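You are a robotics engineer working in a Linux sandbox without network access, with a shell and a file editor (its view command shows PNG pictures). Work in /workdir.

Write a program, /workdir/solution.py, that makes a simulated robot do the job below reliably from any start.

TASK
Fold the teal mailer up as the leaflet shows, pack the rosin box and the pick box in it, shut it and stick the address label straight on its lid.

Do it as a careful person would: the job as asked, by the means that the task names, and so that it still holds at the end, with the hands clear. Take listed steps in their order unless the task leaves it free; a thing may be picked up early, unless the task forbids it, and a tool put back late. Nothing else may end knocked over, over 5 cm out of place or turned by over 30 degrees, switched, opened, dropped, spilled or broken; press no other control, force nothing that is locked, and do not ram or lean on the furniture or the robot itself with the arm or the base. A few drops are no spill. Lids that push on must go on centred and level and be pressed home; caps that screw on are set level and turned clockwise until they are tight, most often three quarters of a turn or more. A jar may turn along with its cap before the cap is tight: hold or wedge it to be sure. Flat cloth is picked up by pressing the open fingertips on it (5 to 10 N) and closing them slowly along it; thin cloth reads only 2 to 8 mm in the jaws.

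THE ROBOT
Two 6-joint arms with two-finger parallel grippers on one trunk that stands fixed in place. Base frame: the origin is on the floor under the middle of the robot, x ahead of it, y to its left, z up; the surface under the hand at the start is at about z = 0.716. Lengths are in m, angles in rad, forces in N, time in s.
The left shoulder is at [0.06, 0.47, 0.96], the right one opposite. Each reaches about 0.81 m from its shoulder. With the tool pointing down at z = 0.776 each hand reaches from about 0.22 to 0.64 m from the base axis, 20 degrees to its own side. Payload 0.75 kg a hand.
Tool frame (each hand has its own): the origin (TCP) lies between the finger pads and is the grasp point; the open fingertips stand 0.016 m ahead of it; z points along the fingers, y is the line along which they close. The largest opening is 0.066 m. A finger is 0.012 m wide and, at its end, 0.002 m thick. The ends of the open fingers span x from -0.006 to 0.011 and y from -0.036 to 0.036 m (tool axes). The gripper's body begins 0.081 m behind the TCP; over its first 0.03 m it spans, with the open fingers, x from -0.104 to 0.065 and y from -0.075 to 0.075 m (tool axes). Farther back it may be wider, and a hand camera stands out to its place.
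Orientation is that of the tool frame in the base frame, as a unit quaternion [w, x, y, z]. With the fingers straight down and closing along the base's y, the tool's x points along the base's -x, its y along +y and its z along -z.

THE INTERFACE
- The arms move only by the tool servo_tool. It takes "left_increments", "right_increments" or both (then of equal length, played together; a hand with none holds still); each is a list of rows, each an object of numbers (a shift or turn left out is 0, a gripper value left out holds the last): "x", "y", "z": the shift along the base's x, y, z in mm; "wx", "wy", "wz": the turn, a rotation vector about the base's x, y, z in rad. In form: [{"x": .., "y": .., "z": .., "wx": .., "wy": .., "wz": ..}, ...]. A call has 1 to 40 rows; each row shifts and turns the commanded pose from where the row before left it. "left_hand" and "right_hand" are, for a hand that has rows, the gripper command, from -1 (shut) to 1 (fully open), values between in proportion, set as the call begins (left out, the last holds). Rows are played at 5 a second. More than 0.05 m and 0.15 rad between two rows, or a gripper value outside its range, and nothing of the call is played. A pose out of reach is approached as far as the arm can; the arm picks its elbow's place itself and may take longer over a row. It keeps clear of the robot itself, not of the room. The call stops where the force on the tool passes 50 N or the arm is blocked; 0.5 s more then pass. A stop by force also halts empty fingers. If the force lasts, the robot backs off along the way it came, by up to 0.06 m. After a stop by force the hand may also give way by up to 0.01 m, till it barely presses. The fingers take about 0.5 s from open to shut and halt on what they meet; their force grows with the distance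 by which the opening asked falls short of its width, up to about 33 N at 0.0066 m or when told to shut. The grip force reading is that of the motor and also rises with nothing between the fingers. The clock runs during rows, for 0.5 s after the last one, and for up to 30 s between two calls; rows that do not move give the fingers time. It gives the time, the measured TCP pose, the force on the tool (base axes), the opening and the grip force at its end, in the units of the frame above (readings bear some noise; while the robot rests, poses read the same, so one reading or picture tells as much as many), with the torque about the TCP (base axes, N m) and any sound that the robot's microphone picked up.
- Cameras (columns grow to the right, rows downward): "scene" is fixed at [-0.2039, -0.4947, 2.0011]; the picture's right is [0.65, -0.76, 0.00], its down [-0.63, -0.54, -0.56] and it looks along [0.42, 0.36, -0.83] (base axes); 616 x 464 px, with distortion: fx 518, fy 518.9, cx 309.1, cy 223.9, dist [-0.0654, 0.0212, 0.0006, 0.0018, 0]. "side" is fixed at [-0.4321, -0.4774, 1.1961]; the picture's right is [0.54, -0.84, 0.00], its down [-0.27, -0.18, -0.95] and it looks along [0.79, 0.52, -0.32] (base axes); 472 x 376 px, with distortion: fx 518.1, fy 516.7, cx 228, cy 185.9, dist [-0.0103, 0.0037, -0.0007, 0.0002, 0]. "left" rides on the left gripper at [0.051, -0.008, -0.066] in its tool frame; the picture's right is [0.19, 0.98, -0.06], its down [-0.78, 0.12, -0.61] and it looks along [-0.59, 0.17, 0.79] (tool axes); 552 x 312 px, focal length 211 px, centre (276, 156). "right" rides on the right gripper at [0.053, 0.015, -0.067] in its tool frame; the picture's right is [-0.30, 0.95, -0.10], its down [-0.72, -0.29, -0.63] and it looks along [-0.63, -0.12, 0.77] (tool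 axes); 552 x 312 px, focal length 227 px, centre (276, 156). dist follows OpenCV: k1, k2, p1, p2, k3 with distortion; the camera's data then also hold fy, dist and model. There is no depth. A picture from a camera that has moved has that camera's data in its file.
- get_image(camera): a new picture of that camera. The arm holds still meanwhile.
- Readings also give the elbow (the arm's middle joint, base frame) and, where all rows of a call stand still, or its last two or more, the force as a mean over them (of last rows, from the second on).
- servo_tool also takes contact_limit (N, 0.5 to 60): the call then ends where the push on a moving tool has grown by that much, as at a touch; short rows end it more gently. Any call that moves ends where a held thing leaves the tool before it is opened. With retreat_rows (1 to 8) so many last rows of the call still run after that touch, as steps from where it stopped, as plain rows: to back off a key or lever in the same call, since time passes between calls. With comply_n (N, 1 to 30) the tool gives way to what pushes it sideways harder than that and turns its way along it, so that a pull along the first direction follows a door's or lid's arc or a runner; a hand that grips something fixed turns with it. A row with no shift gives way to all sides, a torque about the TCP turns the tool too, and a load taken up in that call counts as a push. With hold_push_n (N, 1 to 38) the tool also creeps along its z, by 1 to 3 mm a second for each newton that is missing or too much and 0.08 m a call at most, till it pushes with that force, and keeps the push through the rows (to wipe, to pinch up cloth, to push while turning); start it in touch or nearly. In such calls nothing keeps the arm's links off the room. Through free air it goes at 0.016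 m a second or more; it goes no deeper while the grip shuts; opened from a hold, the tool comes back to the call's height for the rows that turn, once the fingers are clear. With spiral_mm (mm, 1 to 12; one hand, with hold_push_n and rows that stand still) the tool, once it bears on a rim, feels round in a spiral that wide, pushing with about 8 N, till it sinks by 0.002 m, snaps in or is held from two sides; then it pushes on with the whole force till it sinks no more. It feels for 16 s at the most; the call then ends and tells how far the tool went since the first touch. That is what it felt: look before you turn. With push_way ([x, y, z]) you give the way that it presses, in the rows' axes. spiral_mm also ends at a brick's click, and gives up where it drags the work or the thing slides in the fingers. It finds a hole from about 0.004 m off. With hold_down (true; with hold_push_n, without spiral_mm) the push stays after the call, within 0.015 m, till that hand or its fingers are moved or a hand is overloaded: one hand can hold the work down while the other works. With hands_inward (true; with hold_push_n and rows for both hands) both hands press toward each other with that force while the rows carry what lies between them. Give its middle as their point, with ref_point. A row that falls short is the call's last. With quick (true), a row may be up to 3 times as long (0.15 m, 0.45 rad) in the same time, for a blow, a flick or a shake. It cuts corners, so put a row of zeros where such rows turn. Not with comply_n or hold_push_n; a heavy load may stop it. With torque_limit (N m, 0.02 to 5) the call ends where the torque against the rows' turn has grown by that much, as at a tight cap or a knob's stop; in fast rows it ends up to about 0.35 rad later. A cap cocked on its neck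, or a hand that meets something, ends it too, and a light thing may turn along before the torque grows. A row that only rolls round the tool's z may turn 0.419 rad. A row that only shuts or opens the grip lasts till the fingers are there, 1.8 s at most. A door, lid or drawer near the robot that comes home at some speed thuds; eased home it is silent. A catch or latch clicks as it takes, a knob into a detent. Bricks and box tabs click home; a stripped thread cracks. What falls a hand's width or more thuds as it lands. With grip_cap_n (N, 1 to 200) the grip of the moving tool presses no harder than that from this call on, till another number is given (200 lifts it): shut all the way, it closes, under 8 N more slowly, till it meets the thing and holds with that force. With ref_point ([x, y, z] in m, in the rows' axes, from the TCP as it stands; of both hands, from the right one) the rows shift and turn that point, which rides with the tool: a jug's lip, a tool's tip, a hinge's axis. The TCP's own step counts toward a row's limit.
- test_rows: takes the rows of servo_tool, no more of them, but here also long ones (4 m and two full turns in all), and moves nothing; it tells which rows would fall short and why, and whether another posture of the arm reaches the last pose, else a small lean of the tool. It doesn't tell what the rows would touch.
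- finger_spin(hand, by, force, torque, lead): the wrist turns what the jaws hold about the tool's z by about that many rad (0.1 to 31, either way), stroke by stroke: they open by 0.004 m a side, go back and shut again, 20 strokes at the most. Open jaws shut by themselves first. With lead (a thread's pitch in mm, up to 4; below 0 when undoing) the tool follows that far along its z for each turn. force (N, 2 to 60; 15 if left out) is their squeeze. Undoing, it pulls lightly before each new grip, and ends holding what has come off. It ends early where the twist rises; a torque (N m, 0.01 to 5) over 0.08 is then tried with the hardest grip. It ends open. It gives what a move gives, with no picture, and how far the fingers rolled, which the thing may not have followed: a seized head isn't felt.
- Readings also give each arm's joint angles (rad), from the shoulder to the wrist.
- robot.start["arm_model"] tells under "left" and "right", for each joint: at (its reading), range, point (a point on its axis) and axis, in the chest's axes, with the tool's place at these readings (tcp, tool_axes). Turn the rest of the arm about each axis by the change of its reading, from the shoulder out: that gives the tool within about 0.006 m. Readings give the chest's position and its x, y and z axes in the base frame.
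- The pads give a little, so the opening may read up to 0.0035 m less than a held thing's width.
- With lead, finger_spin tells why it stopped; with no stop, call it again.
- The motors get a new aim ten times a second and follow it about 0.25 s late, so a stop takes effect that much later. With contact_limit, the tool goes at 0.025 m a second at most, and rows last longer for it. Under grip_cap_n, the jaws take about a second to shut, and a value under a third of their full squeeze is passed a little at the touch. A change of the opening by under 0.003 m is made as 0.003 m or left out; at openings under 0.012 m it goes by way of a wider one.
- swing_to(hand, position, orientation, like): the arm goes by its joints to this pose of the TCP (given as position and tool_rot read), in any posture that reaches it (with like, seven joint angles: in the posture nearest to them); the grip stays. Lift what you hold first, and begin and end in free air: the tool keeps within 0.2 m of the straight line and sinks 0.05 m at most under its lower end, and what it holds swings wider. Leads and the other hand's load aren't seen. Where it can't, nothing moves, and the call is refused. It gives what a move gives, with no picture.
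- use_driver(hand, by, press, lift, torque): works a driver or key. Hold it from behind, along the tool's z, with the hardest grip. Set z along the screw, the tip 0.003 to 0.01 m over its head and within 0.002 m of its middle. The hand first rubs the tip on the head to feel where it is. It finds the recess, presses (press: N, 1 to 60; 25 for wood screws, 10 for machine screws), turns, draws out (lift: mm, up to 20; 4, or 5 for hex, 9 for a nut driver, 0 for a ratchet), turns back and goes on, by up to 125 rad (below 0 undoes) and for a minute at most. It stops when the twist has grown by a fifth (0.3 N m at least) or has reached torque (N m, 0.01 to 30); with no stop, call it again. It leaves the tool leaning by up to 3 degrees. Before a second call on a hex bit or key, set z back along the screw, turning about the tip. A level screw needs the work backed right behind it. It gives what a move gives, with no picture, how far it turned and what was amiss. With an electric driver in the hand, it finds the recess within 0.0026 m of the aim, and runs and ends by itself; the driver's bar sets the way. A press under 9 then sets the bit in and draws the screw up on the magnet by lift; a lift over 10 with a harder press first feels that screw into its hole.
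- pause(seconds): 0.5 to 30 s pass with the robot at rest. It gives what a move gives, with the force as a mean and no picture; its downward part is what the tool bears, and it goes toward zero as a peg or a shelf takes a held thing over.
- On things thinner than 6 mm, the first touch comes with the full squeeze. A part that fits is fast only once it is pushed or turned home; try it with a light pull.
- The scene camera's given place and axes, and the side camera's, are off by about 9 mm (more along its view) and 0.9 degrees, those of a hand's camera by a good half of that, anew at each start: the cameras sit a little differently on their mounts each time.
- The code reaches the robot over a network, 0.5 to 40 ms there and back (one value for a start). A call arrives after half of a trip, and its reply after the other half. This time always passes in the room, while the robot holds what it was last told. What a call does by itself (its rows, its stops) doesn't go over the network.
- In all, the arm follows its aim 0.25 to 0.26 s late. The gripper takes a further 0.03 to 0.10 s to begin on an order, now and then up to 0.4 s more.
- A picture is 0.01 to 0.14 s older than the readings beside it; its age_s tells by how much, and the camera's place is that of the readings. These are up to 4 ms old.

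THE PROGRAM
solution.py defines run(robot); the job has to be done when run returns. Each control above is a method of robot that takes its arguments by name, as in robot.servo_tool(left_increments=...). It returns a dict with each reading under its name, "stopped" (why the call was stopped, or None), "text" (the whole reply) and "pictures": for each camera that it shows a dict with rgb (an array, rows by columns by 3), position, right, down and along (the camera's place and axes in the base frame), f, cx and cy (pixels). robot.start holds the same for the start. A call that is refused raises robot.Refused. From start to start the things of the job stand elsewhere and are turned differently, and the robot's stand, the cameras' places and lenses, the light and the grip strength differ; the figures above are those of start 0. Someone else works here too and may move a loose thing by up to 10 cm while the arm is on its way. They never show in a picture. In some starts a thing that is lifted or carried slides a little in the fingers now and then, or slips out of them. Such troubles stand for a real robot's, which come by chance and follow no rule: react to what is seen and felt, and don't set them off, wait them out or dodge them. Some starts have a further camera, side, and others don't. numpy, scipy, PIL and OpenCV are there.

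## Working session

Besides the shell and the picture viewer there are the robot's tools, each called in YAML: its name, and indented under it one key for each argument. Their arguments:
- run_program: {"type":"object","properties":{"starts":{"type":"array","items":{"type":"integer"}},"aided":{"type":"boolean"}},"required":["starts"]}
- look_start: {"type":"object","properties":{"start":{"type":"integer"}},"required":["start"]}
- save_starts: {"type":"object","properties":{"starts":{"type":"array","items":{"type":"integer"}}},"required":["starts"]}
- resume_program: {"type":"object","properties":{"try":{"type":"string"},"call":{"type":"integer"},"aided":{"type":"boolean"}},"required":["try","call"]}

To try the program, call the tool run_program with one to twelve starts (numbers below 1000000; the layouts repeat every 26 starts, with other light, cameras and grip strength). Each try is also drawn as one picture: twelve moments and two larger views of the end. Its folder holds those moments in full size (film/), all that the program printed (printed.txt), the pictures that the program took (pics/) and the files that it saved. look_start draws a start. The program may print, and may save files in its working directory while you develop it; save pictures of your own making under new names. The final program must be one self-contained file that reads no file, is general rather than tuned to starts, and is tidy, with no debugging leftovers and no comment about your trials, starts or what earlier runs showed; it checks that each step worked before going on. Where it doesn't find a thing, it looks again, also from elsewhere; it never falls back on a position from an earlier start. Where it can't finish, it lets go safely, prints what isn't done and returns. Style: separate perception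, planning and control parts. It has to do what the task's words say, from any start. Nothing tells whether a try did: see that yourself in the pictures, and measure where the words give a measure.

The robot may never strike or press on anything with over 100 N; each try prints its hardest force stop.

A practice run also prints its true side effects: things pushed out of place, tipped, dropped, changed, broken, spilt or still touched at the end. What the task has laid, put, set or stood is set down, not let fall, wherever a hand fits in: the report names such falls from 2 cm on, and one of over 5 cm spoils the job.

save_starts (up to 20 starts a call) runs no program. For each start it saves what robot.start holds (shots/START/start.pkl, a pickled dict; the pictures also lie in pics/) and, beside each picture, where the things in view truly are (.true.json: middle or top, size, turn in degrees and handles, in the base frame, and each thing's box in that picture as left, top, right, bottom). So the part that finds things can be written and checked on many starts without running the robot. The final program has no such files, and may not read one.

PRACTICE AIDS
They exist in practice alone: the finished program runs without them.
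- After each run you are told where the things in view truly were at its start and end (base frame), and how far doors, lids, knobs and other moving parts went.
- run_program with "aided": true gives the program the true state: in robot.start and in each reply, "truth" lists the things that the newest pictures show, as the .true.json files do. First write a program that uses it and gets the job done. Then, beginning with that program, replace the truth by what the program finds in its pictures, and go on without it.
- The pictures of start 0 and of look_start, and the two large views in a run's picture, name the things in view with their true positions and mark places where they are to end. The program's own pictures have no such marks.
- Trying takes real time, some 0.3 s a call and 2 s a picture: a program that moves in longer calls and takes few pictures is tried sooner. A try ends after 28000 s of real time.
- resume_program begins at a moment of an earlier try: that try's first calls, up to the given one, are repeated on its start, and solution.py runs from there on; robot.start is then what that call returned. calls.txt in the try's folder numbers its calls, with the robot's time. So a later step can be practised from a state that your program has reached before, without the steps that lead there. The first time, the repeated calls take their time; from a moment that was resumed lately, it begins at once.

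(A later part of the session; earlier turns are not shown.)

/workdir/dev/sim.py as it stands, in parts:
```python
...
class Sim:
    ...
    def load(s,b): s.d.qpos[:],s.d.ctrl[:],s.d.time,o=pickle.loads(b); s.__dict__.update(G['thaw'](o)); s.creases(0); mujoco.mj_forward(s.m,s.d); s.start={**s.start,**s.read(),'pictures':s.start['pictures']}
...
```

```bash
cd /workdir && cat src/e_planning.py src/d_control.py
```

```text
# ======================================================================================
# Planning
# ======================================================================================

SIDE = {"left": -1, "right": 1}
OTHER = {"left": "right", "right": "left"}


class Place:
    """A fingertip pose in the mailer's frame, written for the right hand (mm, degrees).

    The left hand takes the mirror image. Upright, the fingers close along y, with the camera
    outward; twist turns the camera toward the front; then the hand leans outward by out and
    toward the front by fore, and swings round toward the front by swing. The point lies aside of the fingers' middle along their closing
    line: +33 is the far finger's tip when fully open. There the hand presses down, inward and
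    toward the front with so many newtons.
    """

    def __init__(self, x, y, z, out=0.0, fore=0.0, twist=0.0, aside=0.0, swing=0.0, press=0.0, inward=0.0, forward=0.0):
        self.values = dict(x=x, y=y, z=z, out=out, fore=fore, twist=twist, aside=aside, swing=swing,
                           press=press, inward=inward, forward=forward)

    def but(self, **changes):
        return Place(**{**self.values, **changes})

    def moved(self, **changes):
        return self.but(**{key: self.values[key] + change for key, change in changes.items()})

    def pose(self, hand):
        x, y, z, out, fore, twist, aside, swing, *_ = self.values.values()
        turn = rotation(-EZ * swing * DEG) @ rotation(EX * fore * DEG) @ rotation(EY * out * DEG) @ rotation(-EZ * twist * DEG)
        mirror = np.array([SIDE[hand], 1, 1])
        camera, fingers = mirror * turn[:, 0], -mirror * turn[:, 2]
        return Pose(mirror * ([x, y, z] - aside * turn[:, 1]) * MM, np.c_[camera, cross(fingers, camera), fingers])

    def wrench(self, hand):
        """Force, and torque about the middle of the fingertips."""
        force = -np.array([SIDE[hand] * self.values["inward"], self.values["forward"], self.values["press"]])
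        return np.array([force, cross(self.but(aside=0).pose(hand).p - self.pose(hand).p, force)])


def polar(radius, degrees):
    return radius * np.array([np.cos(degrees * DEG), np.sin(degrees * DEG)])


class Sweep:
    """The room that hands and card take up during some work, in the frame of the thing worked on."""

    def __init__(self, tracks, card=(), cell=12 * MM):
        """tracks: for each hand, its fingertip poses with the opening at each; card: further points."""
        self.tools, points = {}, [np.reshape(card, (-1, 3))]
        for hand, track in tracks.items():
            self.tools[hand] = [pose * TIP.inverse() for pose, _ in track]
            for (before, _), (pose, opening) in zip(track[:1] + track, track):
                twist, hull = pose.twist_to(before), hand_hull(opening)
                steps = int(np.linalg.norm(twist[:3]) / 0.02 + np.linalg.norm(twist[3:]) / 0.2) + 1
                points += [pose.nudged(twist * step / steps)(hull) for step in range(steps)]
        points = np.vstack(points)
        points = points[points[:, 2].argsort()]
        self.points = points[np.unique(np.round(points[:, :2] / cell), axis=0, return_index=True)[1]]

    @staticmethod
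    def of(hand, places, opening):
        return Sweep({hand: [(place.pose(hand), opening * MM) for place in places]}, cell=4 * MM)


class Obstacle:
    """An upright block on the table; its front may lean back."""

    def __init__(self, pose, size, slant=0.0):
        self.to_own, self.size, self.slant = pose.inverse(), size, slant

    def distance(self, points):
        x, y, z = np.moveaxis(self.to_own(points), -1, 0)
        width, depth, height = self.size
        front = z * np.sin(self.slant) - (y + depth / 2) * np.cos(self.slant)
        gaps = np.array([np.abs(x) - width / 2, np.maximum(y - depth / 2, front), z - height])
        return np.linalg.norm(np.maximum(gaps, 0), axis=0) + np.minimum(gaps.max(axis=0), 0)


class Room:
    """Judges where work can be done."""

    def __init__(self, world, things):
        self.world = world
        shapes = {"stand": (STAND, STAND_SLANT), "feeder": (FEEDER,), **{name: (size,) for name, size in BOXES.items()}}
        self.obstacles = {name: Obstacle(pose, *shapes[name]) for name, pose in things.items() if name in shapes}
        self.obstacles["robot's deck"] = Obstacle(Pose(), (2 * 0.176, 1.3, 0.825))
        if "feeder" in things:
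            self.obstacles["label"] = Obstacle(things["feeder"] * LABEL_ON_FEEDER, (*LABEL, 0))
        if "wall" in things:
            self.obstacles["wall"] = Obstacle(things["wall"] * Pose(EY / 2), (3, 1, 1))

    def margins(self, sweep, frames, without=()):
        """With the sweep in each of the frames: the room to spare to each obstacle and to each arm's limits."""
        origins, turns = np.array([frame.p for frame in frames])[:, None], np.array([frame.R for frame in frames])
        points = origins + sweep.points @ turns.transpose(0, 2, 1)
        margins = {name: obstacle.distance(points).min(axis=1) for name, obstacle in self.obstacles.items() if name not in without}
        for hand, tools in sweep.tools.items():
            positions = origins + np.array([tool.p for tool in tools]) @ turns.transpose(0, 2, 1)
            margins[hand] = 0.1 * self.world.arms[hand].ease(positions, turns[:, None] @ [tool.R for tool in tools]).min(axis=1)
        return margins

    def margin(self, sweep, frames, without=()):
        return np.min(list(self.margins(sweep, frames, without).values()), axis=0)


def way_between(start, goal):
    return [start.toward(goal, share) for share in np.linspace(0, 1, 7)]


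def plan_stations(room, sweeps):
    """Where the mailer should lie for each of the coming steps (None: where it is), and which hand does it.

    sweeps: for each step, its sweep for each hand that may do it. Tight places are weighed against more sliding.
    """
    here = room.world.mailer
    stations = [here] + [Pose([x, y, here.p[2]]).turned(yaw * DEG) for x in np.arange(0.31, 0.42, 0.015)
                         for y in np.arange(-0.12, 0.125, 0.02) for yaw in range(-114, -65, 8)]
    spots = np.array([np.r_[station.p[:2], 0.25 * station.yaw] for station in stations])
    sliding = 1 + 5 * np.linalg.norm(spots - spots[:, None], axis=2) - np.eye(len(stations))
    awkward = 8 * np.sum((spots - [0.375, 0, -np.pi / 8]) ** 2, axis=1)
    cost, choices = 0, []
    for options in sweeps[::-1]:
        margins = np.array([room.margin(sweep, stations, BOXES) for sweep in options.values()])
        total = sliding + cost + awkward + (np.maximum(16 * MM - margins.max(axis=0), 0) / (9 * MM)) ** 2
        cost = total.min(axis=1)
        choices.insert(0, (total.argmin(axis=1), np.array(list(options))[margins.argmax(axis=0)]))
    plan, at = [], 0
    for best_next, best_hand in choices:
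        plan.append((None if best_next[at] == at else stations[best_next[at]], str(best_hand[best_next[at]])))
        at = best_next[at]
    return plan


def plan_slide(room, goal):
    """The stations by which the mailer slides to the goal clear of the other things."""
    here, card = room.world.mailer, Sweep({}, card_points(room.world.creases))
    if room.margin(card, way_between(here, goal)[1:], BOXES).min() > 8 * MM:
        return [goal]

    def worth(via):
        frames = way_between(here, via)[1:] + way_between(via, goal)
        return min(room.margin(card, frames, BOXES).min(), 12 * MM) - 0.03 * np.linalg.norm(via.p - (here.p + goal.p) / 2)

    shifts = np.linspace(-0.06, 0.06, 5)
    return [max((Pose((here.p + goal.p) / 2 + [x, y, 0], here.toward(goal, share).R)
                 for x in shifts for y in shifts for share in (0.5, 0.1, 0.9)), key=worth), goal]


def roomiest(room, options, opening, frames, without=()):
    """Of the options (hand, places), the first with room enough in all the frames, else the least tight."""
    return max(options, key=lambda option: min(room.margin(Sweep.of(*option, opening), frames, without).min(), 10 * MM))


BOX_GRIP = Place(0, 0, 7, fore=10, twist=-90)
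BOX_LIFT = 32


def plan_box_grip(room, name, pose, hands=HANDS):
    """The room to spare, the hand and the way round in which a box is best taken."""
    frames = [pose.turned(turn * DEG) for turn in ((0, 180, 90, 270) if BOXES[name][0] == BOXES[name][1] else (0, 180))]
    options = []
    for hand in hands:
        margins = room.margin(Sweep.of(hand, [BOX_GRIP, BOX_GRIP.moved(z=120)], BOXES[name][0] / MM + 18), frames, [name])
        options += [(min(margin, 20 * MM), hand, frame) for margin, frame in zip(margins, frames)]
    return max(options, key=lambda option: option[0])


def work_area(world, plan, sweeps):
    """Points low over the table that the mailer or a hand will pass."""
    here, card, points = world.mailer, Sweep({}, card_points(world.creases)).points, []
    for (station, hand), options in zip(plan, sweeps):
        if station:
            points += [frame(card) for frame in way_between(here, station)]
        here = station or here
        points.append(here(options[hand].points))
    points = np.vstack(points)
    return cKDTree(points[points[:, 2] < world.table + 35 * MM, :2])


def plan_parking(room, bench, busy, name, hand, start):
    """The nearest spot of bare table outside the work area to which the hand can carry a box."""
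    bare = (bench.bare > 0) | (np.linalg.norm(bench.chart.points - start.p, axis=2) < 0.06)
    spots = bench.chart.points[::4, ::4][cv2.blur(bare.astype(np.float32), (25, 25))[::4, ::4] > 0.97]
    spots = spots[(busy.query(spots[:, :2])[0] > 0.085) & (np.linalg.norm(spots - start.p, axis=1) < 0.45)]
    frames = [Pose(spot, start.R).turned(turn * DEG) for spot in spots for turn in (0, -40, 40, -80, 80)]
    if not frames:
        return None
    margins = room.margin(Sweep.of(hand, [BOX_GRIP, BOX_GRIP.moved(z=120)], 66), frames, [name])
    margins = np.minimum(margins, room.margin(Sweep({}, rectangle(BOXES[name], 0.015)), frames, [name]))
    costs = [np.linalg.norm(start.twist_to(frame) * [1, 1, 1, 0, 0, 0.1]) for frame in frames] - 30 * np.minimum(margins, 20 * MM)

    def carrying_room(frame):
        track = [(each * BOX_GRIP.moved(z=BOX_LIFT).pose(hand), FULL_OPENING) for each in way_between(start, frame)[1:]]
        return min(room.margin(Sweep({hand: track}), [Pose()], BOXES)[0], 8 * MM)

    return max((frames[index] for index in costs.argsort()[:40]), key=carrying_room)


def plan_label_grip(room, label, hands=HANDS[::-1]):
    """The hand, and its places on the way to taking the label's overhanging corner from the side."""
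    options = []
    for out, swing in ((72, 18), (64, 10), (60, 3), (55, -3)):
        grip = Place(18, -40 + 0.28 * swing, 0, out=out, twist=90, swing=swing)
        x, y = polar(1, -swing)
        options += [(hand, [grip.moved(x=45 * x, y=45 * y, z=45), grip.moved(x=28 * x, y=28 * y, z=3), grip]) for hand in hands]
    return roomiest(room, options, 20, [label], ("feeder", "label"))
# ======================================================================================
# Control
# ======================================================================================

class Trouble(Exception):
    """A step cannot be done or did not work."""


def row(twist):
    return dict(zip(("x", "y", "z", "wx", "wy", "wz"), np.r_[twist[:3] / MM, twist[3:]].tolist()))


class Servo:
    """Learns how far one soft arm rests from its command, so that commands can lead by that much.

    Its unknowns: the error of the command as booked here (6), and each joint's friction (6) and sag (6).
    """

    STIFFNESS = np.array([100, 265, 227, 78, 37, 10.0])

    def __init__(self, arm, q):
        self.arm = arm
        self.state = np.r_[np.zeros(6), 3, 19, 10, 5, 5, 6, 0, 3.7, 1.5, 16, 3, 0] * 1e-3
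        self.cov = np.diag(np.square(np.r_[np.zeros(6), 2, 6, 4, 2, 2, 2, 0.1, 0.7, 1.5, 8, 8, 20] * 1e-3))
        self.way = np.zeros(6)
        self.rebook(q)

    def rebook(self, q):
        """Guess the robot's own command anew, after it has set it by itself."""
        self.command = self.arm.forward(q + self.lead(q, 0))
        self.state[:6] = 0
        self.cov[:6] = 0
        self.cov[:, :6] = 0
        self.cov[:6, :6] = np.diag([0.012] * 3 + [0.04] * 3) ** 2

    @staticmethod
    def loaded(weight):
        """The friction of the two big joints grows with the weight that they bear."""
        return np.r_[1, 0.4 + 0.6 * abs(weight[1]) / 7, 0.6 + 0.4 * abs(weight[2]) / 3, 1, 1, 1]

    def lead(self, q, way):
        weight = self.arm.gravity(q)
        return self.state[6:12] * self.loaded(weight) * way - self.state[12:] * weight

    def bearable(self, q, push):
        """The share of a push that, with the joints' friction on top, stays under the robot's force stop."""
        friction = np.linalg.pinv(self.arm.jacobian(q).T, 1e-2) @ (self.STIFFNESS * (self.lead(q, self.way) - self.lead(q, 0)))
        return next((share for share in (1, 0.9, 0.8, 0.7) if np.linalg.norm((share * push + friction)[:3]) < 43), 0.6)

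    def learn(self, q, settled):
        """Update from where the arm came to rest in free air; settled marks joints that kept one way."""
        aim = self.arm.inverse(self.command, q)
        if aim is None:
            return
        weight = self.arm.gravity(q)
        to_joints = np.linalg.pinv(self.arm.jacobian(aim), 1e-3)
        slopes = np.c_[-to_joints[:, :3], -to_joints[:, 3:] @ self.command.R,
                       np.diag(self.way * self.loaded(weight)), -np.diag(weight)]
        noise = np.where(settled, [0.002, 0.003, 0.004, 0.005, 0.005, 0.005], self.state[6:12] + 0.005)
        surprise = aim - q - slopes @ self.state
        self.cov += np.diag(np.square(np.r_[[0.1] * 3, [0.2] * 3, [0.15] * 6, 0, 0.03, 0.08, 0.5, 0.5, 1] * 1e-3))
        expected = slopes @ self.cov @ slopes.T
        noise = noise ** 2 * np.maximum(1, surprise ** 2 / (np.diag(expected) + noise ** 2) / 3)
        gain = self.cov @ slopes.T @ np.linalg.inv(expected + np.diag(noise))
        self.state += gain @ surprise
        self.cov -= gain @ slopes @ self.cov
        self.command = self.command.nudged(np.r_[self.state[:3], self.command.R @ self.state[3:6]])
        self.state[:6] = 0


class Arms:
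    """Moves the fingertips along paths given in the world's frame."""

    def __init__(self, robot, world):
        self.robot, self.world = robot, world
        self.reading = robot.start
        self.servos = {hand: Servo(world.arms[hand], world.joints[hand]) for hand in HANDS}
        self.push = {hand: np.zeros(6) for hand in HANDS}
        self.heard = ""

    def look(self, camera):
        view = View(camera, self.robot.get_image(camera=camera)["pictures"][camera])
        self.world.place(view)
        return view

    def _call(self, **arguments):
        self.reading = self.robot.servo_tool(**arguments)
        self.world.follow(self.reading)
        self.heard += self.reading["text"]
        return not self.reading["stopped"] and "out of reach" not in self.reading["text"]

    def force(self, hand):
        return np.linalg.norm(self.reading[hand + "_contact_force"])

    def _take_over(self, moving, overloaded):
        """After a stop both commands are the measured poses: book that, and restore an idle hand's."""
        wanted = {hand: servo.command for hand, servo in self.servos.items()}
        for hand in HANDS if self.reading["stopped"] else moving:
            self.servos[hand].rebook(self.world.joints[hand])
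        for hand, servo in self.servos.items():
            if hand not in moving and self.reading["stopped"]:
                owed = servo.command.twist_to(wanted[hand]) * (0.7 if hand == overloaded else 1)
                servo.command = servo.command.nudged(owed)
                if not self._call(**{hand + "_increments": [row(owed / 4)] * 4}):
                    self._take_over(HANDS, None)

    def joint_path(self, hand, tips, seed=None):
        """True joint angles for each fingertip pose, or None if one is out of reach."""
        arm, to_base, from_tip = self.world.arms[hand], self.world.base(hand).inverse(), TIP.inverse()
        path = [self.world.true_joints(hand) if seed is None else seed]
        for tip in tips:
            path.append(arm.inverse(to_base * tip * from_tip, path[-1]))
            if path[-1] is None:
                return None
        return np.array(path) if arm.slack(np.array(path[1:])) > -0.02 else None

    def swing(self, hand, goal):
        """Poses along the straight line to the goal, turned as the joints would turn them."""
        arm, base, start = self.world.arms[hand], self.world.base(hand), self.world.tip(hand)
        first = self.world.true_joints(hand)
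        last = arm.posture(base.inverse() * goal * TIP.inverse(), first)
        if last is None:
            raise Trouble(f"the {hand} hand cannot reach where it has to go")
        return [Pose(start.p + share * (goal.p - start.p), base.R @ arm.forward(first + share * (last - first)).R)
                for share in (0.25, 0.5, 0.75, 1)]

    def _rows(self, hand, tips, pushes):
        """Rows that lead the soft joints so that the fingertips follow the poses and give the pushes."""
        world, servo, arm = self.world, self.servos[hand], self.world.arms[hand]
        path = self.joint_path(hand, tips)
        if path is None:
            raise Trouble(f"the {hand} hand cannot reach where it has to go")
        rows, travel = [], world.travel[hand]
        for before, true, push in zip(path, path[1:], pushes):
            to_joints = (arm.jacobian(true, (arm.forward(true) * TIP).p) / servo.STIFFNESS).T
            load, more_load = to_joints @ push, to_joints @ (push - self.push[hand])
            servo.way = np.clip(servo.way + (true - before + more_load) / 0.0015, -1, 1)
            travel = np.clip(travel + (true - before) / 0.0015, -1, 1)
            q = true - world.joint_error(hand, true, travel)
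            aim = q + servo.lead(q, servo.way) + load * servo.bearable(q, push)
            command = arm.forward(np.clip(aim, *(arm.limits + [0.01, -0.01]).T))
            step = servo.command.twist_to(command)
            step /= max(1, np.linalg.norm(step[:3]) / 0.049, np.linalg.norm(step[3:]) / 0.148)
            servo.command, self.push[hand] = servo.command.nudged(step), push
            rows.append(row(step))
        last = np.diff(path[-6:], axis=0)
        return rows, np.all(last * servo.way > -1e-4, axis=0) & (np.abs(last.sum(axis=0)) > 0.006)

    def move(self, paths, speed=0.12, push=None, grip=None, free=False, carrying=False, **options):
        """Take each hand through its list of fingertip poses, the lists in step with each other.

        push: the force and torque that a hand is to exert (one for the path, or one for each pose);
        grip: its opening; free: nothing is touched, so the servo may learn from the move;
        carrying: it matters if something slips from the fingers.
        """
        paths = {hand: [path] if isinstance(path, Pose) else list(path) for hand, path in paths.items()}
        count = max(map(len, paths.values()))
        corners, forces = {}, {}
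        for hand, path in paths.items():
            corners[hand] = [self.world.tip(hand)] + path + path[-1:] * (count - len(path))
            wanted = np.broadcast_to((push or {}).get(hand, np.zeros(6)), (count, 6))
            forces[hand] = np.vstack([self.push[hand], wanted])
        tips, pushes = {hand: [] for hand in paths}, {hand: [] for hand in paths}
        for i in range(count):
            twists = {hand: corners[hand][i].twist_to(corners[hand][i + 1]) for hand in paths}
            steps = int(max(max(np.linalg.norm(t[:3]) / (0.2 * speed), np.linalg.norm(t[3:]) / 0.11)
                            for t in twists.values())) + 1
            shares = list(np.arange(1, steps + 1) / steps)
            if i == count - 1:
                shares[-1:] = [1 - 0.4 / steps, 1 - 0.1 / steps, 1]
            for hand in paths:
                tips[hand] += [corners[hand][i].nudged(twists[hand] * s) for s in shares]
                pushes[hand] += [forces[hand][i] * (1 - s) + forces[hand][i + 1] * s for s in shares]
        options.update({hand + "_hand": float(np.clip(2 * width / FULL_OPENING - 1, -1, 1))
                        for hand, width in (grip or {}).items()})
        done, total = 0, len(next(iter(tips.values())))
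        if any(self.joint_path(hand, tips[hand]) is None for hand in paths):
            raise Trouble("a hand cannot reach where it has to go")
        while done < total:
            plans = {hand: self._rows(hand, tips[hand][done:done + 40], pushes[hand][done:done + 40]) for hand in paths}
            if self._call(**{hand + "_increments": rows for hand, (rows, _) in plans.items()}, **options):
                done += 40
                continue
            stop = re.search(r"stopped in row (\d+) \((\w+) hand\)", self.reading["text"])
            harmless = stop and (stop[2] not in paths or "held thing left" in self.reading["text"] and not carrying)
            self._take_over(paths, stop and stop[2])
            if not harmless:
                raise Trouble("a move was cut short")
            done, free = done + int(stop[1]), False
        if free:
            for hand, (_, settled) in plans.items():
                self.servos[hand].learn(self.world.joints[hand], settled)

    def reach(self, paths, within=1.5 * MM, **options):
        """A move through free air, corrected until the fingertips are where they should be."""
        self.move(paths, free=True, **options)
        goals = {hand: path[-1] for hand, path in paths.items()}
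        for _ in range(3):
            off = {hand: [goal] for hand, goal in goals.items()
                   if np.linalg.norm(goal.p - self.world.tip(hand).p) > within}
            if off:
                self.move(off, speed=0.06, free=True)

    def grip(self, hand, width, **options):
        self._call(**{hand + "_increments": [{"x": 0.0}] * 3,
                      hand + "_hand": float(np.clip(2 * width / FULL_OPENING - 1, -1, 1))}, **options)
        return self.world.opening[hand]
```

```bash
cd /workdir && cat dev/sum.sh dev/f.sh dev/l.sh dev/b.sh dev/x.sh; cat dev/common.py | head -120
```

```text
#!/bin/bash
# sum.sh [run number] : troubles and end state of each try of a batch
cd /workdir; R=${1:-$(ls runs | tail -1 | cut -c1-3)}
for d in runs/${R}_*; do echo "== $d $(grep -c '^# [0-9]* \(drag\|carry\)' $d/log.txt) slides; last $(grep '^#' $d/log.txt | tail -1)"; grep -E "TROUBLE|WRONG|EXC|passed its limit|blocked|out of reach" $d/log.txt | grep -v "swing tour\|inspect recover" | sed 's/|.*stopped in/ stopped in/; s/(the readings.*//' | cut -c1-140 | head -${HEAD:-8}; done
#!/bin/bash
# filter a log on stdin to one line of events
grep -E "^#|TROUBLE|WRONG|EXC|limit|STOP|Trace|Error" | grep -v "swing tour" | sed 's/^# //; s/ left/ L/; s/ right/ R/' | cut -c1-${CUT:-110} | head -${HEAD:-60} | awk '{printf "%s; ", $0} END {print ""}'
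#!/bin/bash
# l.sh dir first last : log lines of these calls
D=$1; [ -d "$D" ] || D=/workdir/runs/$1
awk -v a=$2 -v b=$3 '{ if ($1 ~ /^[0-9]+$/) n=$1; else if ($1=="#") n=$2; if (n>=a && n<=b) print }' $D/log.txt | grep -v "pause \[''\]\|pause \[\]" | sed 's/(the readings are from.*//' | cut -c1-${CUT:-170}
#!/bin/bash
# b.sh "python statements using j" [run dir, call] : build solution.py for the robot
cd /workdir; (cat src/*.py dev/devlib.py dev/common.py; echo "def main(robot):"; echo "    j=begin(robot); $1") > solution.py
if [ -n "$3" ]; then python3 -c "
import pickle;c=pickle.load(open('$2/ck.pkl','rb'))
assert $3 in c,sorted(c)
print('\nSTATE=%r'%c[$3])" >> solution.py; elif [ -n "$2" ]; then echo "STATE='$(tail -1 $2)'" >> solution.py; fi; python3 -m py_compile solution.py
#!/bin/bash
# x.sh run call : experiment X(j) of /tmp/x.py from a checkpoint
cd /workdir; dev/b.sh "X(j)" runs/$1 $2; cat /tmp/x.py >> solution.py
def sync(w,spread=1): w.assume_creases({n:SPY.T['teal mailer '+t]['now'] for n,t in TN.items() if 'teal mailer '+t in SPY.T},spread)
def now(n): return SPY.T['teal mailer '+TN[n]]['now']
def pp(p): return f"{iv(p.p[:2]*1e3)}/{p.yaw/DEG:.0f}" if p else '-'
def traced(cls,name,show=None):
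    f=getattr(cls,name)
    def g(self,*a,**k):
        if not isinstance(self,Rehearsal): SPY.p('#',SPY.n,name,*[pp(x) if isinstance(x,Pose) else x for x in (*a,*k.values()) if isinstance(x,(str,Pose))]); autock(self.arms)
        return f(self,*a,**k)
    g.__name__=name; setattr(cls,name,g)
def steps(j,last=99):
    while j.agenda() and j.done<last: j.do_next_step()
def begin(robot,quick=True):
    global plan_stations
    for n in 'raise_back_wall fold_back_wall fold_front_wall fold_ears fold_side pinch square_front lock_side fold_tuck fold_wing shut_lid'.split(): traced(Folding,n)
    for n in 'drag carry take_box put_box pack lay_label press_label'.split(): traced(Handling,n)
    for n in 'look_around recover'.split(): traced(Job,n)
    ps,note,init=plan_stations,Bench.note,Trouble.__init__
    def plan_stations(*a):
        r=ps(*a)
        if r[0][0]: SPY.p('  plan',*[h[0].upper()+(pp(s) if s else '') for s,h in r])
        return r
    def _note(self,name,found,least):
        t=SPY.T.get({'feeder':'address label'}.get(name,name)); p=found[1]*LABEL_ON_FEEDER if name=='feeder' else found[1]
        if least!=.35 or found[0]>.28 and t and np.linalg.norm((p.p-t['centre'])[:2])>.015: SPY.p('  note',name,f'{found[0]:.2f}',pp(p),*([f"err {iv((p.p-t['centre'])*1e3)}/{wrap(p.yaw/DEG-t['yaw'],90):.0f}"] if t else []))
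        return note(self,name,found,least)
    survey=Hands.survey
    def _survey(self,*h,**k):
        r=survey(self,*h,**k)
        if 'teal mailer' in SPY.T:
            bad={n:now(n) for n,t in TN.items() if 'teal mailer '+t in SPY.T and abs(now(n)-self.angle(n))>(25 if n[-3:] in('ear','top','ner') else 8)}
            if bad: SPY.p('  WRONG',*[f'{SHORT[n]} {self.angle(n):.0f} is {v:.0f}' for n,v in bad.items()])
        else: SPY.p('  est',pp(self.world.mailer),*[f'{SHORT[n]}={self.angle(n):.0f}' for n in TN if abs(self.angle(n))>3])
        return r
    def _init(self,*a):
        init(self,*a); SPY.p('TROUBLE',SPY.n,*a,'<',*[f.name for f in traceback.extract_stack()[::-1] if f.name not in 'g _init check move _move go fly settle reach'.split()][:2])
    Bench.note,Hands.survey,Trouble.__init__=_note,_survey,_init
    j=restore() if 'STATE' in globals() else Job(robot)
    SPY.job=j; SPY.world=j.world; return j
def ft(j,h):
    w=j.world; t=w.mailer.inverse()*w.tip(h); o=w.opening[h]/2; SPY.p('   tips',(t([[0,-o,0],[0,o,0]])*1e3).round(1).tolist(),'ff',j.arms.reading[h+'_finger_force'])
```

```bash
cd /workdir && for s in 2 3 19; do echo == $s; grep -n "out of reach" runs/063_start$s/printed.txt | head -3 | cut -c1-700; grep -n "Trying\|Trouble" runs/063_start$s/printed.txt | cut -c1-200 | head -12; done
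```

```text
== 2
1:Trying again to raise the back wall: the back crease is at -1 degrees.
2:Trying again to lay the label on the lid: a move was cut short.
3:Trying again to lay the label on the lid: a move was cut short.
4:Trying again to lay the label on the lid: a move was cut short.
5:Trying again to lay the label on the lid: a move was cut short.
== 3
1:Trying again to lay the label on the lid: a move was cut short.
2:Trying again to lay the label on the lid: a move was cut short.
3:Trying again to lay the label on the lid: a move was cut short.
4:Trying again to lay the label on the lid: a move was cut short.
== 19
1:Trying again to lay the label on the lid: the left hand cannot reach where it has to go.
2:Trying again to lay the label on the lid: the left hand cannot reach where it has to go.
3:Trying again to lay the label on the lid: the left hand cannot reach where it has to go.
4:Trying again to lay the label on the lid: the left hand cannot reach where it has to go.
```

```bash
cd /workdir && for s in 2 3 19; do echo == $s; grep -n "out of reach" runs/063_start$s/log.txt | head -2 | cut -c1-700; n=$(grep "^# [0-9]* lay_label" runs/063_start$s/log.txt | head -1 | cut -d' ' -f2); CUT=260 dev/l.sh 063_start$s $n $((n+14)); done; cat dev/devlib.py | head -90
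```

```text
== 2
588:636 R 430,-207,116 e-6,5,-1 w20.4 | right hand out of reach, approached as far as the arm can: row 4 (row 4: the arm would meet the robot's body; short by 0.005 m and
615:671 R 430,-209,117 e-7,5,0 w20.1 | right hand out of reach, approached as far as the arm can: row 4 (row 4: the arm would meet the robot's body; short by 0.005 m and
# 631 lay_label right
632 R 372,-190,141 |
634 R 413,-190,116 |
  note feeder 0.92 238,-380/-88 err 4,2,0/0
636 R 430,-207,116 e-6,5,-1 w20.4 | right hand out of reach, approached as far as the arm can: row 4 (row 4: the arm would meet the robot's body; short by 0.005 m and
TROUBLE 636 a move was cut short < take_label lay_label
# 636 recover
637 L -240,-68,232 |
638 L -297,-57,260 |
639 R 490,-206,172 w42.3 |
640 R 301,-102,260 w66.0 |
  see 857/946 838/932 838/932 err 0,2/0.6 front+9
  WRONG front 99 is 89
# 644 look_around
645 L -195,-24,210 |
== 3
653:686 R 500,-184,118 e-9,16,0 w20.1 | right hand out of reach, approached as far as the arm can: row 3 (row 3: the arm would meet the robot's body; short by 0.008 m and
730:771 R 500,-182,118 e-9,17,-1 w20.1 | right hand out of reach, approached as far as the arm can: row 3 (row 3: the arm would meet the robot's body; short by 0.01 m and 
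# 681 lay_label right
682 R 455,-160,143 |
684 R 494,-173,118 |
  note feeder 0.92 266,-466/-110 err -6,0,-1/1
686 R 500,-184,118 e-9,16,0 w20.1 | right hand out of reach, approached as far as the arm can: row 3 (row 3: the arm would meet the robot's body; short by 0.008 m and
TROUBLE 686 a move was cut short < take_label lay_label
# 686 recover
687 R 555,-206,176 e2,0,-1 w42.2 |
688 R 299,-106,258 e1,0,-2 w66.1 |
689 L -241,-97,234 e1,1,1 |
690 L -301,-96,260 |
  see 860/1057 754/934 754/934 err -3,-1/-0.2 front+11 tuck-8
  WRONG front 100 is 89 tuck 90 is 98
# 694 look_around
695 L -201,-58,210 | M404,1,724/-89
== 19
# 509 lay_label left
TROUBLE 509 the left hand cannot reach where it has to go < swing take_label
# 509 recover
510 L -241,-73,234 |
511 L -281,-95,260 |
512 R 242,-93,232 |
513 R 320,-110,259 |
  see 891/1314 891/1272 891/1272 err -1,4/-0.1 front+9 lid-6
  WRONG front 98 is 89
# 517 look_around
518 L -179,-60,210 |
520 L -326,-58,211 e2,0,1 |
522 L -479,-76,209 |
# ---------------------------------------------------------------- development only
import pickle, base64, zlib, traceback, time
np.set_printoptions(linewidth=200, suppress=True)
TN={'front':'front wall','back':'back wall','lid':'lid','tuck':'tuck flap'}
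for _s in HANDS: TN.update({f'{_s} front ear':f'{_s} front ear',f'{_s} back ear':f'{_s} back ear',f'{_s} outer':f'{_s} outer wall',f'{_s} top':f'{_s} wall top',f'{_s} inner':f'{_s} inner wall',f'{_s} wing':f'{_s} lid wing'})
SHORT={n:''.join(w[0] for w in n.split()).upper() if ' ' in n else n for n in TN}
iv=lambda v:','.join(str(int(round(x))) for x in v)
class Spy:
    def __init__(s,robot):
        s.robot=robot; s.start=robot.start; s.Refused=robot.Refused; s.n=0; s.f=open('log.txt','w'); s.T={}; s.world=None; s.pics=[]; s.take(robot.start); s.goal={}; s.old=[]; s.wid={}
    def p(s,*a): print(*a,file=s.f,flush=True)
    def take(s,r):
        for t in r.get('truth') or []: s.T[t['name']]=t
        s.fresh={t['name'] for t in r.get('truth') or []}
    def state(s):
        m=s.T.get('teal mailer')
        if not m: return ''
        return ' '.join(f"{SHORT[n]}={s.T['teal mailer '+t]['now']:.0f}"+('' if 'teal mailer '+t in s.fresh else '?') for n,t in TN.items() if abs(s.T.get('teal mailer '+t,{}).get('now',0))>0.6)+f" M{','.join(str(round(v*1e3)) for v in m['centre'])}/{m['yaw']:.0f}"+(f"/tilt{m['tilt']}" if m['tilt'] else '')+('' if 'teal mailer' in s.fresh else '?')+''.join(f" {k[0].upper()}{iv(np.array(t['centre'])*1e3)}/{t['yaw']:.0f}"+(f"/t{t['tilt']:.0f}" if t.get('tilt') else '') for k,t in s.T.items() if k in('rosin box','pick box','address label'))
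    def servo_tool(s,**kw):
        r=s.robot.servo_tool(**kw); s.n+=1; s.take(r); s.last=kw; s.r=r
        return r
    def after(s):
        r=s.r; w=s.world; o=f'{s.n} '
        for h in HANDS:
            if h+'_increments' in s.last:
                t=w.mailer.inverse()*w.tip(h); o+=f"{h[0].upper()} {iv(t.p*1e3)} "
                e=w.mailer.R.T@(w.tip(h).p-s.goal[h].p)*1e3 if h in s.goal else np.zeros(3); F=w.mailer.R.T@r[h+'_contact_force']
                o+=(f"e{iv(e)} " if np.linalg.norm(e)>2 else '')+(f"F{iv(F)} " if np.linalg.norm(F)>15 else '')+(f"w{r[h+'_width']*1e3:.1f} " if abs(r[h+'_width']-s.wid.get(h,9))>4e-4 else ''); s.wid[h]=r[h+'_width']
        ex=[l for l in r['text'].split('\n') if not l.startswith(('left_','right_','t:','chest','stops so')) and 'allow' not in l]
        st=s.state().split(); old=getattr(s,'old',[]); s.old=st; s.p(' '.join(o.split()).replace('[ ','[').replace(' ]',']').replace('. ',' ').replace('.]',']'),'|',*[v for v in st if v.rstrip('?') not in [o.rstrip('?') for o in old]],*[e[:130] for e in ex if len(e)>2])
    def get_image(s,camera):
        r=s.robot.get_image(camera=camera); s.n+=1; s.take(r); s.lastpic=r['pictures'][camera]
        if s.world is not None: s.pics.append(dict(n=s.n,camera=camera,data={**r['pictures'][camera],'rgb':cv2.imencode('.png',r['pictures'][camera]['rgb'])[1]},world=pickle.dumps(freeze(s.world)),truth=dict(s.T)))
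        return r
    def __getattr__(s,k):
        def f(**kw):
            r=getattr(s.robot,k)(**kw); s.n+=1; s.take(r); s.p(s.n,k,[l for l in r['text'].split('\n') if not l.startswith(('left_','right_','t:','chest'))]); return r
        return f
def freeze(o):
    if isinstance(o,Spy): return ('@spy',)
    if type(o).__name__ in globals() and isinstance(globals()[type(o).__name__],type) and hasattr(o,'__dict__'): return ('@',type(o).__name__,id(o),{k:freeze(v) for k,v in o.__dict__.items()})
    if isinstance(o,dict): return {k:freeze(v) for k,v in o.items() if k not in('pictures',)}
    if type(o) in(list,tuple): return type(o)(freeze(v) for v in o)
    return o
def thaw(o,spy=None,memo=None):
    memo={} if memo is None else memo
    if isinstance(o,tuple) and len(o) and isinstance(o[0],str) and o[0]=='@spy': return spy
    if isinstance(o,tuple) and len(o) and isinstance(o[0],str) and o[0]=='@':
        if o[2] not in memo:
            c=globals()[o[1]]; x=memo[o[2]]=c.__new__(c); x.__dict__.update({k:thaw(v,spy,memo) for k,v in o[3].items()})
        return memo[o[2]]
    if isinstance(o,dict): return {k:thaw(v,spy,memo) for k,v in o.items()}
    if type(o) in(list,tuple): return type(o)(thaw(v,spy,memo) for v in o)
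    return o
def overlay(world,view,raw=None):
    im=np.ascontiguousarray((view.rgb if raw is None else raw)[:,:,::-1]).astype('u1'); im=cv2.resize(im,None,fx=2,fy=2,interpolation=cv2.INTER_CUBIC); world.place(view)
    poses=panel_poses(world.mailer,world.creases)
    for n,pn in PANELS.items():
        P=poses[n](pn.outline)
        for a,b in zip(P,np.roll(P,-1,0)):
            Q=a+np.linspace(0,1,max(2,int(np.linalg.norm(b-a)/0.004)))[:,None]*(b-a)
            for u in view.project(Q[view.shows(Q,0)]): cv2.circle(im,tuple((u*2+.5).round().astype(int).tolist()),1,(255,255,255),-1)
    if hasattr(view,'matches'):
        for u,n,o,f in zip(*view.matches[:4]): cv2.circle(im,tuple(((u+n*o*f)*2+.5).round().astype(int).tolist()),2,(0,255,0) if f and abs(o)<1.2 else (0,0,255),-1)
    return im[::-1,::-1] if view.camera in HANDS else im
def instrument(spy):
    call,move,see,find=Arms._call,Arms.move,World.see_mailer,World.find_mailer; seen=[]
    def _call(self,**kw):
        r=call(self,**kw); spy.world=self.world; spy.after(); return r
    def _move(self,paths,*a,**kw):
        autock(self)
        spy.goal={h:p if isinstance(p,Pose) else list(p)[-1] for h,p in paths.items()}; return move(self,paths,*a,**kw)
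    def tell(self,*a):
        m=spy.T.get('teal mailer'); tr=lambda n:spy.T.get('teal mailer '+TN[n],{}).get('now',0)
        spy.p('  see',*a,*([f"err {iv((self.mailer.p-m['centre'])[:2]*1e3)}/{self.mailer.yaw/DEG-m['yaw']:.1f}",*[f'{SHORT[n]}{v/DEG-tr(n):+.0f}' for n,v in self.creases.items() if abs(v/DEG-tr(n))>(12 if n[-3:] in('ear','top','ner') else 4)]] if m else [pp(self.mailer)]))
    def _see(self,view,*a,**kw):
        r=see(self,view,*a,**kw)
        if seen: seen.append(r)
        elif view.camera in HANDS: tell(self,view.camera[:2],f'{r[0]}/{r[1]}')
        return r
    def _find(self,views,guesses):
        seen[:]=[0]; r=find(self,views,guesses); t=np.reshape(seen[1:],(-1,len(views),2)).sum(1); seen[:]=[]; tell(self,*[f'{a}/{b}' for a,b in t]); return r
    World.find_mailer=_find
    jp=Arms.joint_path
    def _jp(self,hand,*a,**kw):
        q=jp(self,hand,*a,**kw)
        if q is not None and (q[:,4].min()<.25 or self.world.arms[hand].slack(q)<.06): spy.p('   tight',hand,'j5',q[:,4].min().round(2),'slack',self.world.arms[hand].slack(q).round(2))
        return q
    Arms.joint_path=_jp; grip=Arms.grip
    def _grip(self,*a,**kw): autock(self); return grip(self,*a,**kw)
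```

```bash
cd /workdir && cat src/b_models.py | sed -n 1,204p
```

```text
# ======================================================================================
# Models: the arm, the fingers and the mailer's die cut
# ======================================================================================

TIP = Pose([2.8 * MM, 0, 16 * MM])      # middle of the fingertips in the tool frame
FULL_OPENING = 66 * MM


def read_tool(reading, hand):
    w, *v = reading[hand + "_tool_rot"]
    return Pose(reading[hand + "_position"], rotation(2 * np.arctan2(np.linalg.norm(v), w) * unit(v)))


class Kinematics:
    """One arm's nominal kinematics, from the model that the robot gives."""

    def __init__(self, start, hand):
        model = start["arm_model"][hand]
        chest = Pose(start["chest position"], np.array(start["chest axes"]).T)
        self.hand = hand
        self.used = [i for i, axis in enumerate(model["axis"]) if any(axis)]
        self.rest = np.array(model["at"])[self.used]
        self.limits = np.array(model["range"])[self.used]
        self.points = chest(np.array(model["point"])[self.used])
        self.axes = unit(np.array(model["axis"])[self.used] @ chest.R.T)
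        u, _, vt = np.linalg.svd(np.array(model["tool_axes"]).T)
        self.tool = chest * Pose(model["tcp"], u @ vt)

    def chain(self, q):
        """The tool's pose, and a point on and the direction of each joint's axis."""
        R, shift = np.eye(3), np.zeros(3)
        points, axes = np.empty((6, 3)), np.empty((6, 3))
        for i in range(6):
            points[i], axes[i] = R @ self.points[i] + shift, R @ self.axes[i]
            R = R @ rotation(self.axes[i] * (q[i] - self.rest[i]))
            shift = points[i] - R @ self.points[i]
        return Pose(shift, R) * self.tool, points, axes

    def forward(self, q):
        return self.chain(q)[0]

    def jacobian(self, q, at=None):
        tool, points, axes = self.chain(q)
        return np.vstack([cross(axes, (tool.p if at is None else at) - points).T, axes.T])

    def inverse(self, pose, seed):
        """Joint angles near the seed that give the pose, or None."""
        q = np.array(seed, float)
        for _ in range(40):
            tool, points, axes = self.chain(q)
            error = tool.twist_to(pose)
            if np.abs(error).max() < 2e-5:
                return q
            J = np.vstack([cross(axes, tool.p - points).T, axes.T])
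            step = np.linalg.solve(J.T @ J + 1e-6 * np.eye(6), J.T @ error)
            q += step * min(1, 0.4 / np.abs(step).max())
            q[2] = max(q[2], 0.23)
        return None

    def posture(self, pose, seed):
        """Joint angles for a pose that may be far from the seed, with the wrist bent its usual way."""
        start = self.forward(seed)
        q = self.inverse(start.nudged(start.twist_to(pose) / 2), seed)
        q = self.inverse(pose, seed if q is None else q)
        if q is None:
            return None
        return wrap(q if q[4] > 0 else q * [1, 1, 1, 1, -1, 1] + [0, 0, 0, np.pi, 0, np.pi])

    def slack(self, q):
        """How far the joints are from the nearest limit."""
        return min(np.min(q - self.limits[:, 0]), np.min(self.limits[:, 1] - q))

    def ease(self, positions, turns):
        """For many tool poses at once: how far the joints stay from their limits and from straight."""
        shoulder, elbow, wrist = self.points[[1, 2, 4]]
        upper, fore = np.linalg.norm(elbow - shoulder), np.linalg.norm(wrist - elbow)
        span = positions + turns @ self.tool.inverse()(wrist) - shoulder
        bend = np.arccos(np.clip((np.sum(span ** 2, axis=-1) - upper ** 2 - fore ** 2) / (2 * upper * fore), -1, 1))
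        slope = angle_between(span, EZ) - np.arctan2(fore * np.sin(bend), upper + fore * np.cos(bend))
        outward = unit(span * [1, 1, 0])
        forearm = outward * np.sin(slope + bend)[..., None] + EZ * np.cos(slope + bend)[..., None]
        hinge, flexion = cross(forearm, turns[..., 2]), angle_between(forearm, turns[..., 2])
        most = self.limits[:, 1]
        return np.min([bend - 0.25, 2 * (most[1] - self.rest[1] + angle_between(elbow - shoulder, EZ) - slope),
                       most[3] - angle_between(hinge, cross(EZ, outward)), most[4] - flexion, flexion - 0.12,
                       most[5] - angle_between(hinge, turns[..., 1])], axis=0)

    def read(self, reading):
        """Joint angles, sharpened by the more finely given tool position."""
        q = np.array(reading[self.hand + "_joint angles"])[self.used]
        J = self.jacobian(q)[:3]
        error = reading[self.hand + "_position"] - self.forward(q).p
        return q + J.T @ np.linalg.solve(J @ J.T + 0.01 * np.eye(3), error)

    def gravity(self, q):
        """Rough torque of the arm's own weight on each joint."""
        tool, points, axes = self.chain(q)
        forearm = points[4] - points[2]
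        lumps = ((0.80, points[1] + 0.7 * (points[2] - points[1]), 2),
                 (0.32, points[2] + 0.35 * forearm, 3), (0.41, points[2] + 0.83 * forearm, 4),
                 (0.12, tool([0, 0, -0.155]), 5), (0.60, tool([-0.02, 0, -0.095]), 6))
        torque = np.zeros(6)
        for mass, at, joints in lumps:
            lever = at - points[:joints]
            torque[:joints] += 9.81 * mass * (lever[:, 0] * axes[:joints, 1] - lever[:, 1] * axes[:joints, 0])
        return torque


def finger_outline(opening):
    """Points, tangents and outward directions of the fingers' edges, in the tool frame."""
    rows = []
    for side in (1, -1):
        y = opening / 2 - 0.18 * MM
        for back in np.arange(3, 36, 2) * MM:
            z = 16 * MM - back
            rows.append(([-2.17 * MM - 0.343 * back, side * (y + 0.089 * back), z],
                         [-0.343, side * 0.089, -1], [-1, 0, 0]))
            rows.append(([7.8 * MM + 0.202 * back, side * (y + 0.88 * MM + 0.429 * back), z],
                         [0.202, side * 0.429, -1], [1, side, 0.3]))
        rows += [([x, side * y, 16 * MM], [1, 0, 0], [0, 0, 1]) for x in np.linspace(0, 5.8, 6) * MM]
    return tuple(np.array(column, float) for column in zip(*rows))


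def hand_hull(opening):
    """Points on the outside of a hand, in the fingertips' frame."""
    half = opening / 2 / MM
    points = [(x, half + y, -back) for back, y, xs in ((0, 1, (-5, 5)), (20, 10, (-12, 9)), (40, 19, (-19, 13)), (60, 27, (-26, 18)))
              for x in xs]
    points += [(x, y, z) for x in (-20, 20) for y in (15, 45, 75) for z in (-88, -112)]
    points += [(63, 22, z) for z in (-84, -103)]
    points += [(x, 25, z) for x in (-60, -90, -117) for z in (-109, -150)]
    points += [(x, 25, z) for x in (-25, 25) for z in (-150, -180, -210, -240)]
    return np.vstack([points, np.multiply(points, [1, -1, 1])]) * MM


# The mailer's frame: origin in the middle of its floor, in the card's middle plane;
# x to its right, y toward the lid, z up. The die cut is given in millimetres.
CARD = 3 * MM


class Panel:
    def __init__(self, parent, pivot, axis, outline):
        outline = np.array(outline, float)
        if cv2.contourArea(outline.astype(np.float32), oriented=True) < 0:
            outline = outline[::-1]
        self.parent = parent
        self.pivot = np.r_[pivot, 0] * MM
        self.axis = np.asarray(axis, float)
        self.outline = np.c_[outline, np.zeros(len(outline))] * MM


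def die_cut():
    def both_sides(half):
        return half + [(-x, y) for x, y in half[::-1]]

    panels = {
        "floor": Panel(None, (0, 0), EX, both_sides([(93.2, -54), (93.2, 54)])),
        "front": Panel("floor", (0, -54), -EX, both_sides([(90, -116.3), (90, -54)])),
        "back": Panel("floor", (0, 54), EX, both_sides([(90, 54), (90, 117)])),
        "lid": Panel("back", (0, 117), EX, both_sides([(82, 117), (82, 221.7)])),
        "tuck": Panel("lid", (0, 221.7), EX,
                      both_sides([(77.6, 221.7), (77, 256), (74.5, 266), (68, 274), (58, 277.3)])),
    }
    ear = [(90, 57), (134, 57), (138, 61), (138, 98.5), (113.5, 113), (90, 114.5)]
    for side, sign in (("left", -1), ("right", 1)):
        for name, parent, outline in (
                ("front ear", "front", [(x, -y) for x, y in ear]),
                ("back ear", "back", ear),
                ("outer", "floor", [(93.2, -55.3), (156.2, -55.3), (156.2, 55.3), (93.2, 55.3)]),
                ("top", side + " outer", [(156.2, -51.5), (163.2, -51.2), (163.2, 51.2), (156.2, 51.5)]),
                ("inner", side + " top", [(163.2, -51.2), (222, -48.3), (222, 48.3), (163.2, 51.2)]),
                ("wing", "lid", [(82, 119), (93, 121), (105, 128), (115, 137), (134.3, 163),
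                                 (134.3, 196), (82, 213)])):
            panels[f"{side} {name}"] = Panel(parent, (sign * outline[0][0], 0), -sign * EY,
                                             [(sign * x, y) for x, y in outline])
    return panels


PANELS = die_cut()
CREASES = [name for name in PANELS if name != "floor"]


# The other things: footprint and height in metres. The boxes' sizes vary by about a tenth.
BOXES = {"rosin box": (0.040, 0.040, 0.022), "pick box": (0.046, 0.076, 0.021)}
LABEL = (0.060, 0.085)
FEEDER = (0.120, 0.118, 0.075)
LABEL_ON_FEEDER = Pose([0, -0.040, FEEDER[2]])
STAND = (0.420, 0.193, 0.265)
STAND_SLANT = 28 * DEG


def rectangle(size, grown=0.0):
    return np.array([[1, 1, 0], [-1, 1, 0], [-1, -1, 0], [1, -1, 0]]) * (np.r_[size[:2], 0] / 2 + grown)


def panel_poses(floor, angles):
    """Where each panel's flat coordinates go for these crease angles."""
    poses = {"floor": floor}
    for name in CREASES:
        panel = PANELS[name]
        poses[name] = poses[panel.parent] * Pose.about(panel.pivot, panel.axis, angles.get(name, 0.0))
    return poses
```

```bash
cd /workdir && cat dev/lib.py | head -70; ls dev shots | tr '\n' ' '; ls runs/063_start2 runs/063_start2/film; grep -n "^636\|^ *636" runs/063_start2/calls.txt | cut -c1-600
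```

```text
import glob,pickle,sys,json,os
src=''.join(open(f).read() for f in sorted(glob.glob('/workdir/src/*.py')))+open('/workdir/dev/devlib.py').read()
exec(compile(src,'all','exec'),globals())
def load_pics(d):
    P=pickle.load(open(f'/workdir/{d}/pics.pkl' if d[0]!='/' else d+'/pics.pkl','rb'))
    for p in P:
        if p['data']['rgb'].ndim<3: p['data']['rgb']=cv2.imdecode(p['data']['rgb'],1)
        p['world']=thaw(pickle.loads(p['world']))
    return P
def load_ck(d,n=None):
    c=pickle.load(open(f'/workdir/{d}/ck.pkl','rb')); n,T,o=pickle.loads(zlib.decompress(base64.b64decode(c[max(c) if n is None else n]))); return T,thaw(o)
def views_of(d):
    P=load_pics(d); T,j=load_ck(d); W=j.world; out=[]
    for p in P:
        v=View(p['camera'],p['data']); w=p['world']; s=W.state.copy()
        for h in HANDS: s[W.at[h,'drift']]=0
        w.state=s; w.place(v); v.n=p['n']; out.append(v)
    return out,W,T
S12=(0,2,3,5,6,7,13,15,16,19,23,25)

def allck(d):
    c=pickle.load(open(f'{d}/ck.pkl','rb'))
    def get(n):
        if n in c: r=pickle.loads(zlib.decompress(base64.b64decode(c[n]))); return r[1],thaw(r[2])
    return get,sorted(c)
dev: an1.py an2.py an3.py an4.py an5.py an6.py an7.py b.sh bench.pkl build.sh cam.py common.py devlib.py dry.py e0.py e1.py e2.py e3.py e4.py e5.py e6.py e7.py e8.py e9.py ed.py f.sh fit0.py ft.py g.sh geo.py hinge.py ik.py kin.py l.sh lay.py lay2.py lib.py mont.py obs.pkl ortho.py pics.py rect.py s.sh s0.sh show.sh sim.py starts.py sum.sh tbench.py tbox.py tforce.py thold.py thyp.py tpinch.py tplan.py tq.py tsurvey.py v.sh x.sh xlib.py  shots: 0 1 10 1006 11 12 13 14 15 16 17 18 19 2 20 21 22 23 24 25 26 27 28 29 3 30 31 32 4 5 5023 6 7 8 9 runs/063_start2:
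calls.txt
ck.pkl
film
film.png
log.txt
pics
pics.pkl
printed.txt
solution.py

runs/063_start2/film:
00_0s.png
01_112s.png
02_248s.png
03_547s.png
04_700s.png
05_876s.png
06_1023s.png
07_1121s.png
08_1204s.png
09_1331s.png
10_1384s.png
11_1443s.png
636:636 1251.5 s servo_tool
```

View /workdir/runs/063_start2/film/08_1204s.png

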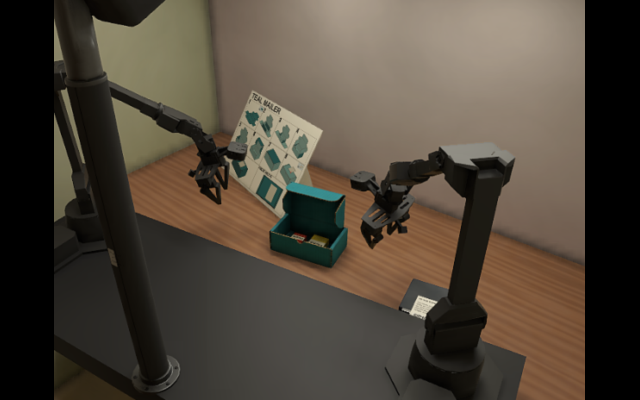

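```bash
cd /workdir && cat > /tmp/l.py <<'E'
import json,glob
for s in range(26):
    T={}
    for f in glob.glob(f'/workdir/shots/{s}/pics/*.true.json'):
        d=json.load(open(f))
        for t in (d if isinstance(d,list) else d.get('things',d)): T[t['name']]=t
    l=T.get('address label'); m=T.get('teal mailer')
    print(s,[round(v*1e3) for v in l['centre']],round(l['yaw']),'| M',[round(v*1e3) for v in m['centre']],round(m['yaw']))
E
python3 /tmp/l.py
```

```text
0 [288, -418, 791] -102 | M [327, -73, 718] -140
1 [325, -386, 798] -107 | M [352, -49, 725] -79
2 [234, -382, 804] -88 | M [346, -91, 730] -128
3 [272, -466, 798] -111 | M [329, -173, 724] -88
4 [354, -413, 796] -59 | M [334, -63, 722] -101
5 [248, -436, 788] -95 | M [323, -123, 714] -99
6 [273, -479, 793] -59 | M [290, -133, 719] -85
7 [373, -358, 796] -94 | M [283, -7, 722] -63
8 [306, -379, 795] -82 | M [265, -49, 721] -104
9 [334, -361, 805] -89 | M [273, -71, 731] -81
10 [336, -336, 798] -102 | M [298, 86, 724] -125
11 [317, -439, 798] -86 | M [294, -59, 724] -71
12 [381, -346, 789] -74 | M [293, -4, 716] -66
13 [462, -254, 801] -101 | M [331, 14, 727] -101
14 [277, -346, 792] -104 | M [314, -22, 718] -128
15 [465, -295, 794] -60 | M [317, 53, 721] -80
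16 [385, -311, 793] -92 | M [231, -13, 719] -82
17 [337, -305, 804] -101 | M [377, -29, 730] -56
18 [269, -323, 786] -83 | M [282, 36, 713] -102
19 [271, -239, 796] -125 | M [309, 104, 723] -87
20 [252, -345, 788] -70 | M [281, -3, 715] -93
21 [353, -300, 797] -114 | M [341, -23, 723] -113
22 [350, -343, 787] -78 | M [292, -9, 714] -71
23 [234, -259, 801] -119 | M [343, 6, 727] -114
24 [341, -385, 802] -74 | M [315, -35, 729] -116
25 [436, -295, 790] -82 | M [351, -16, 716] -36
```

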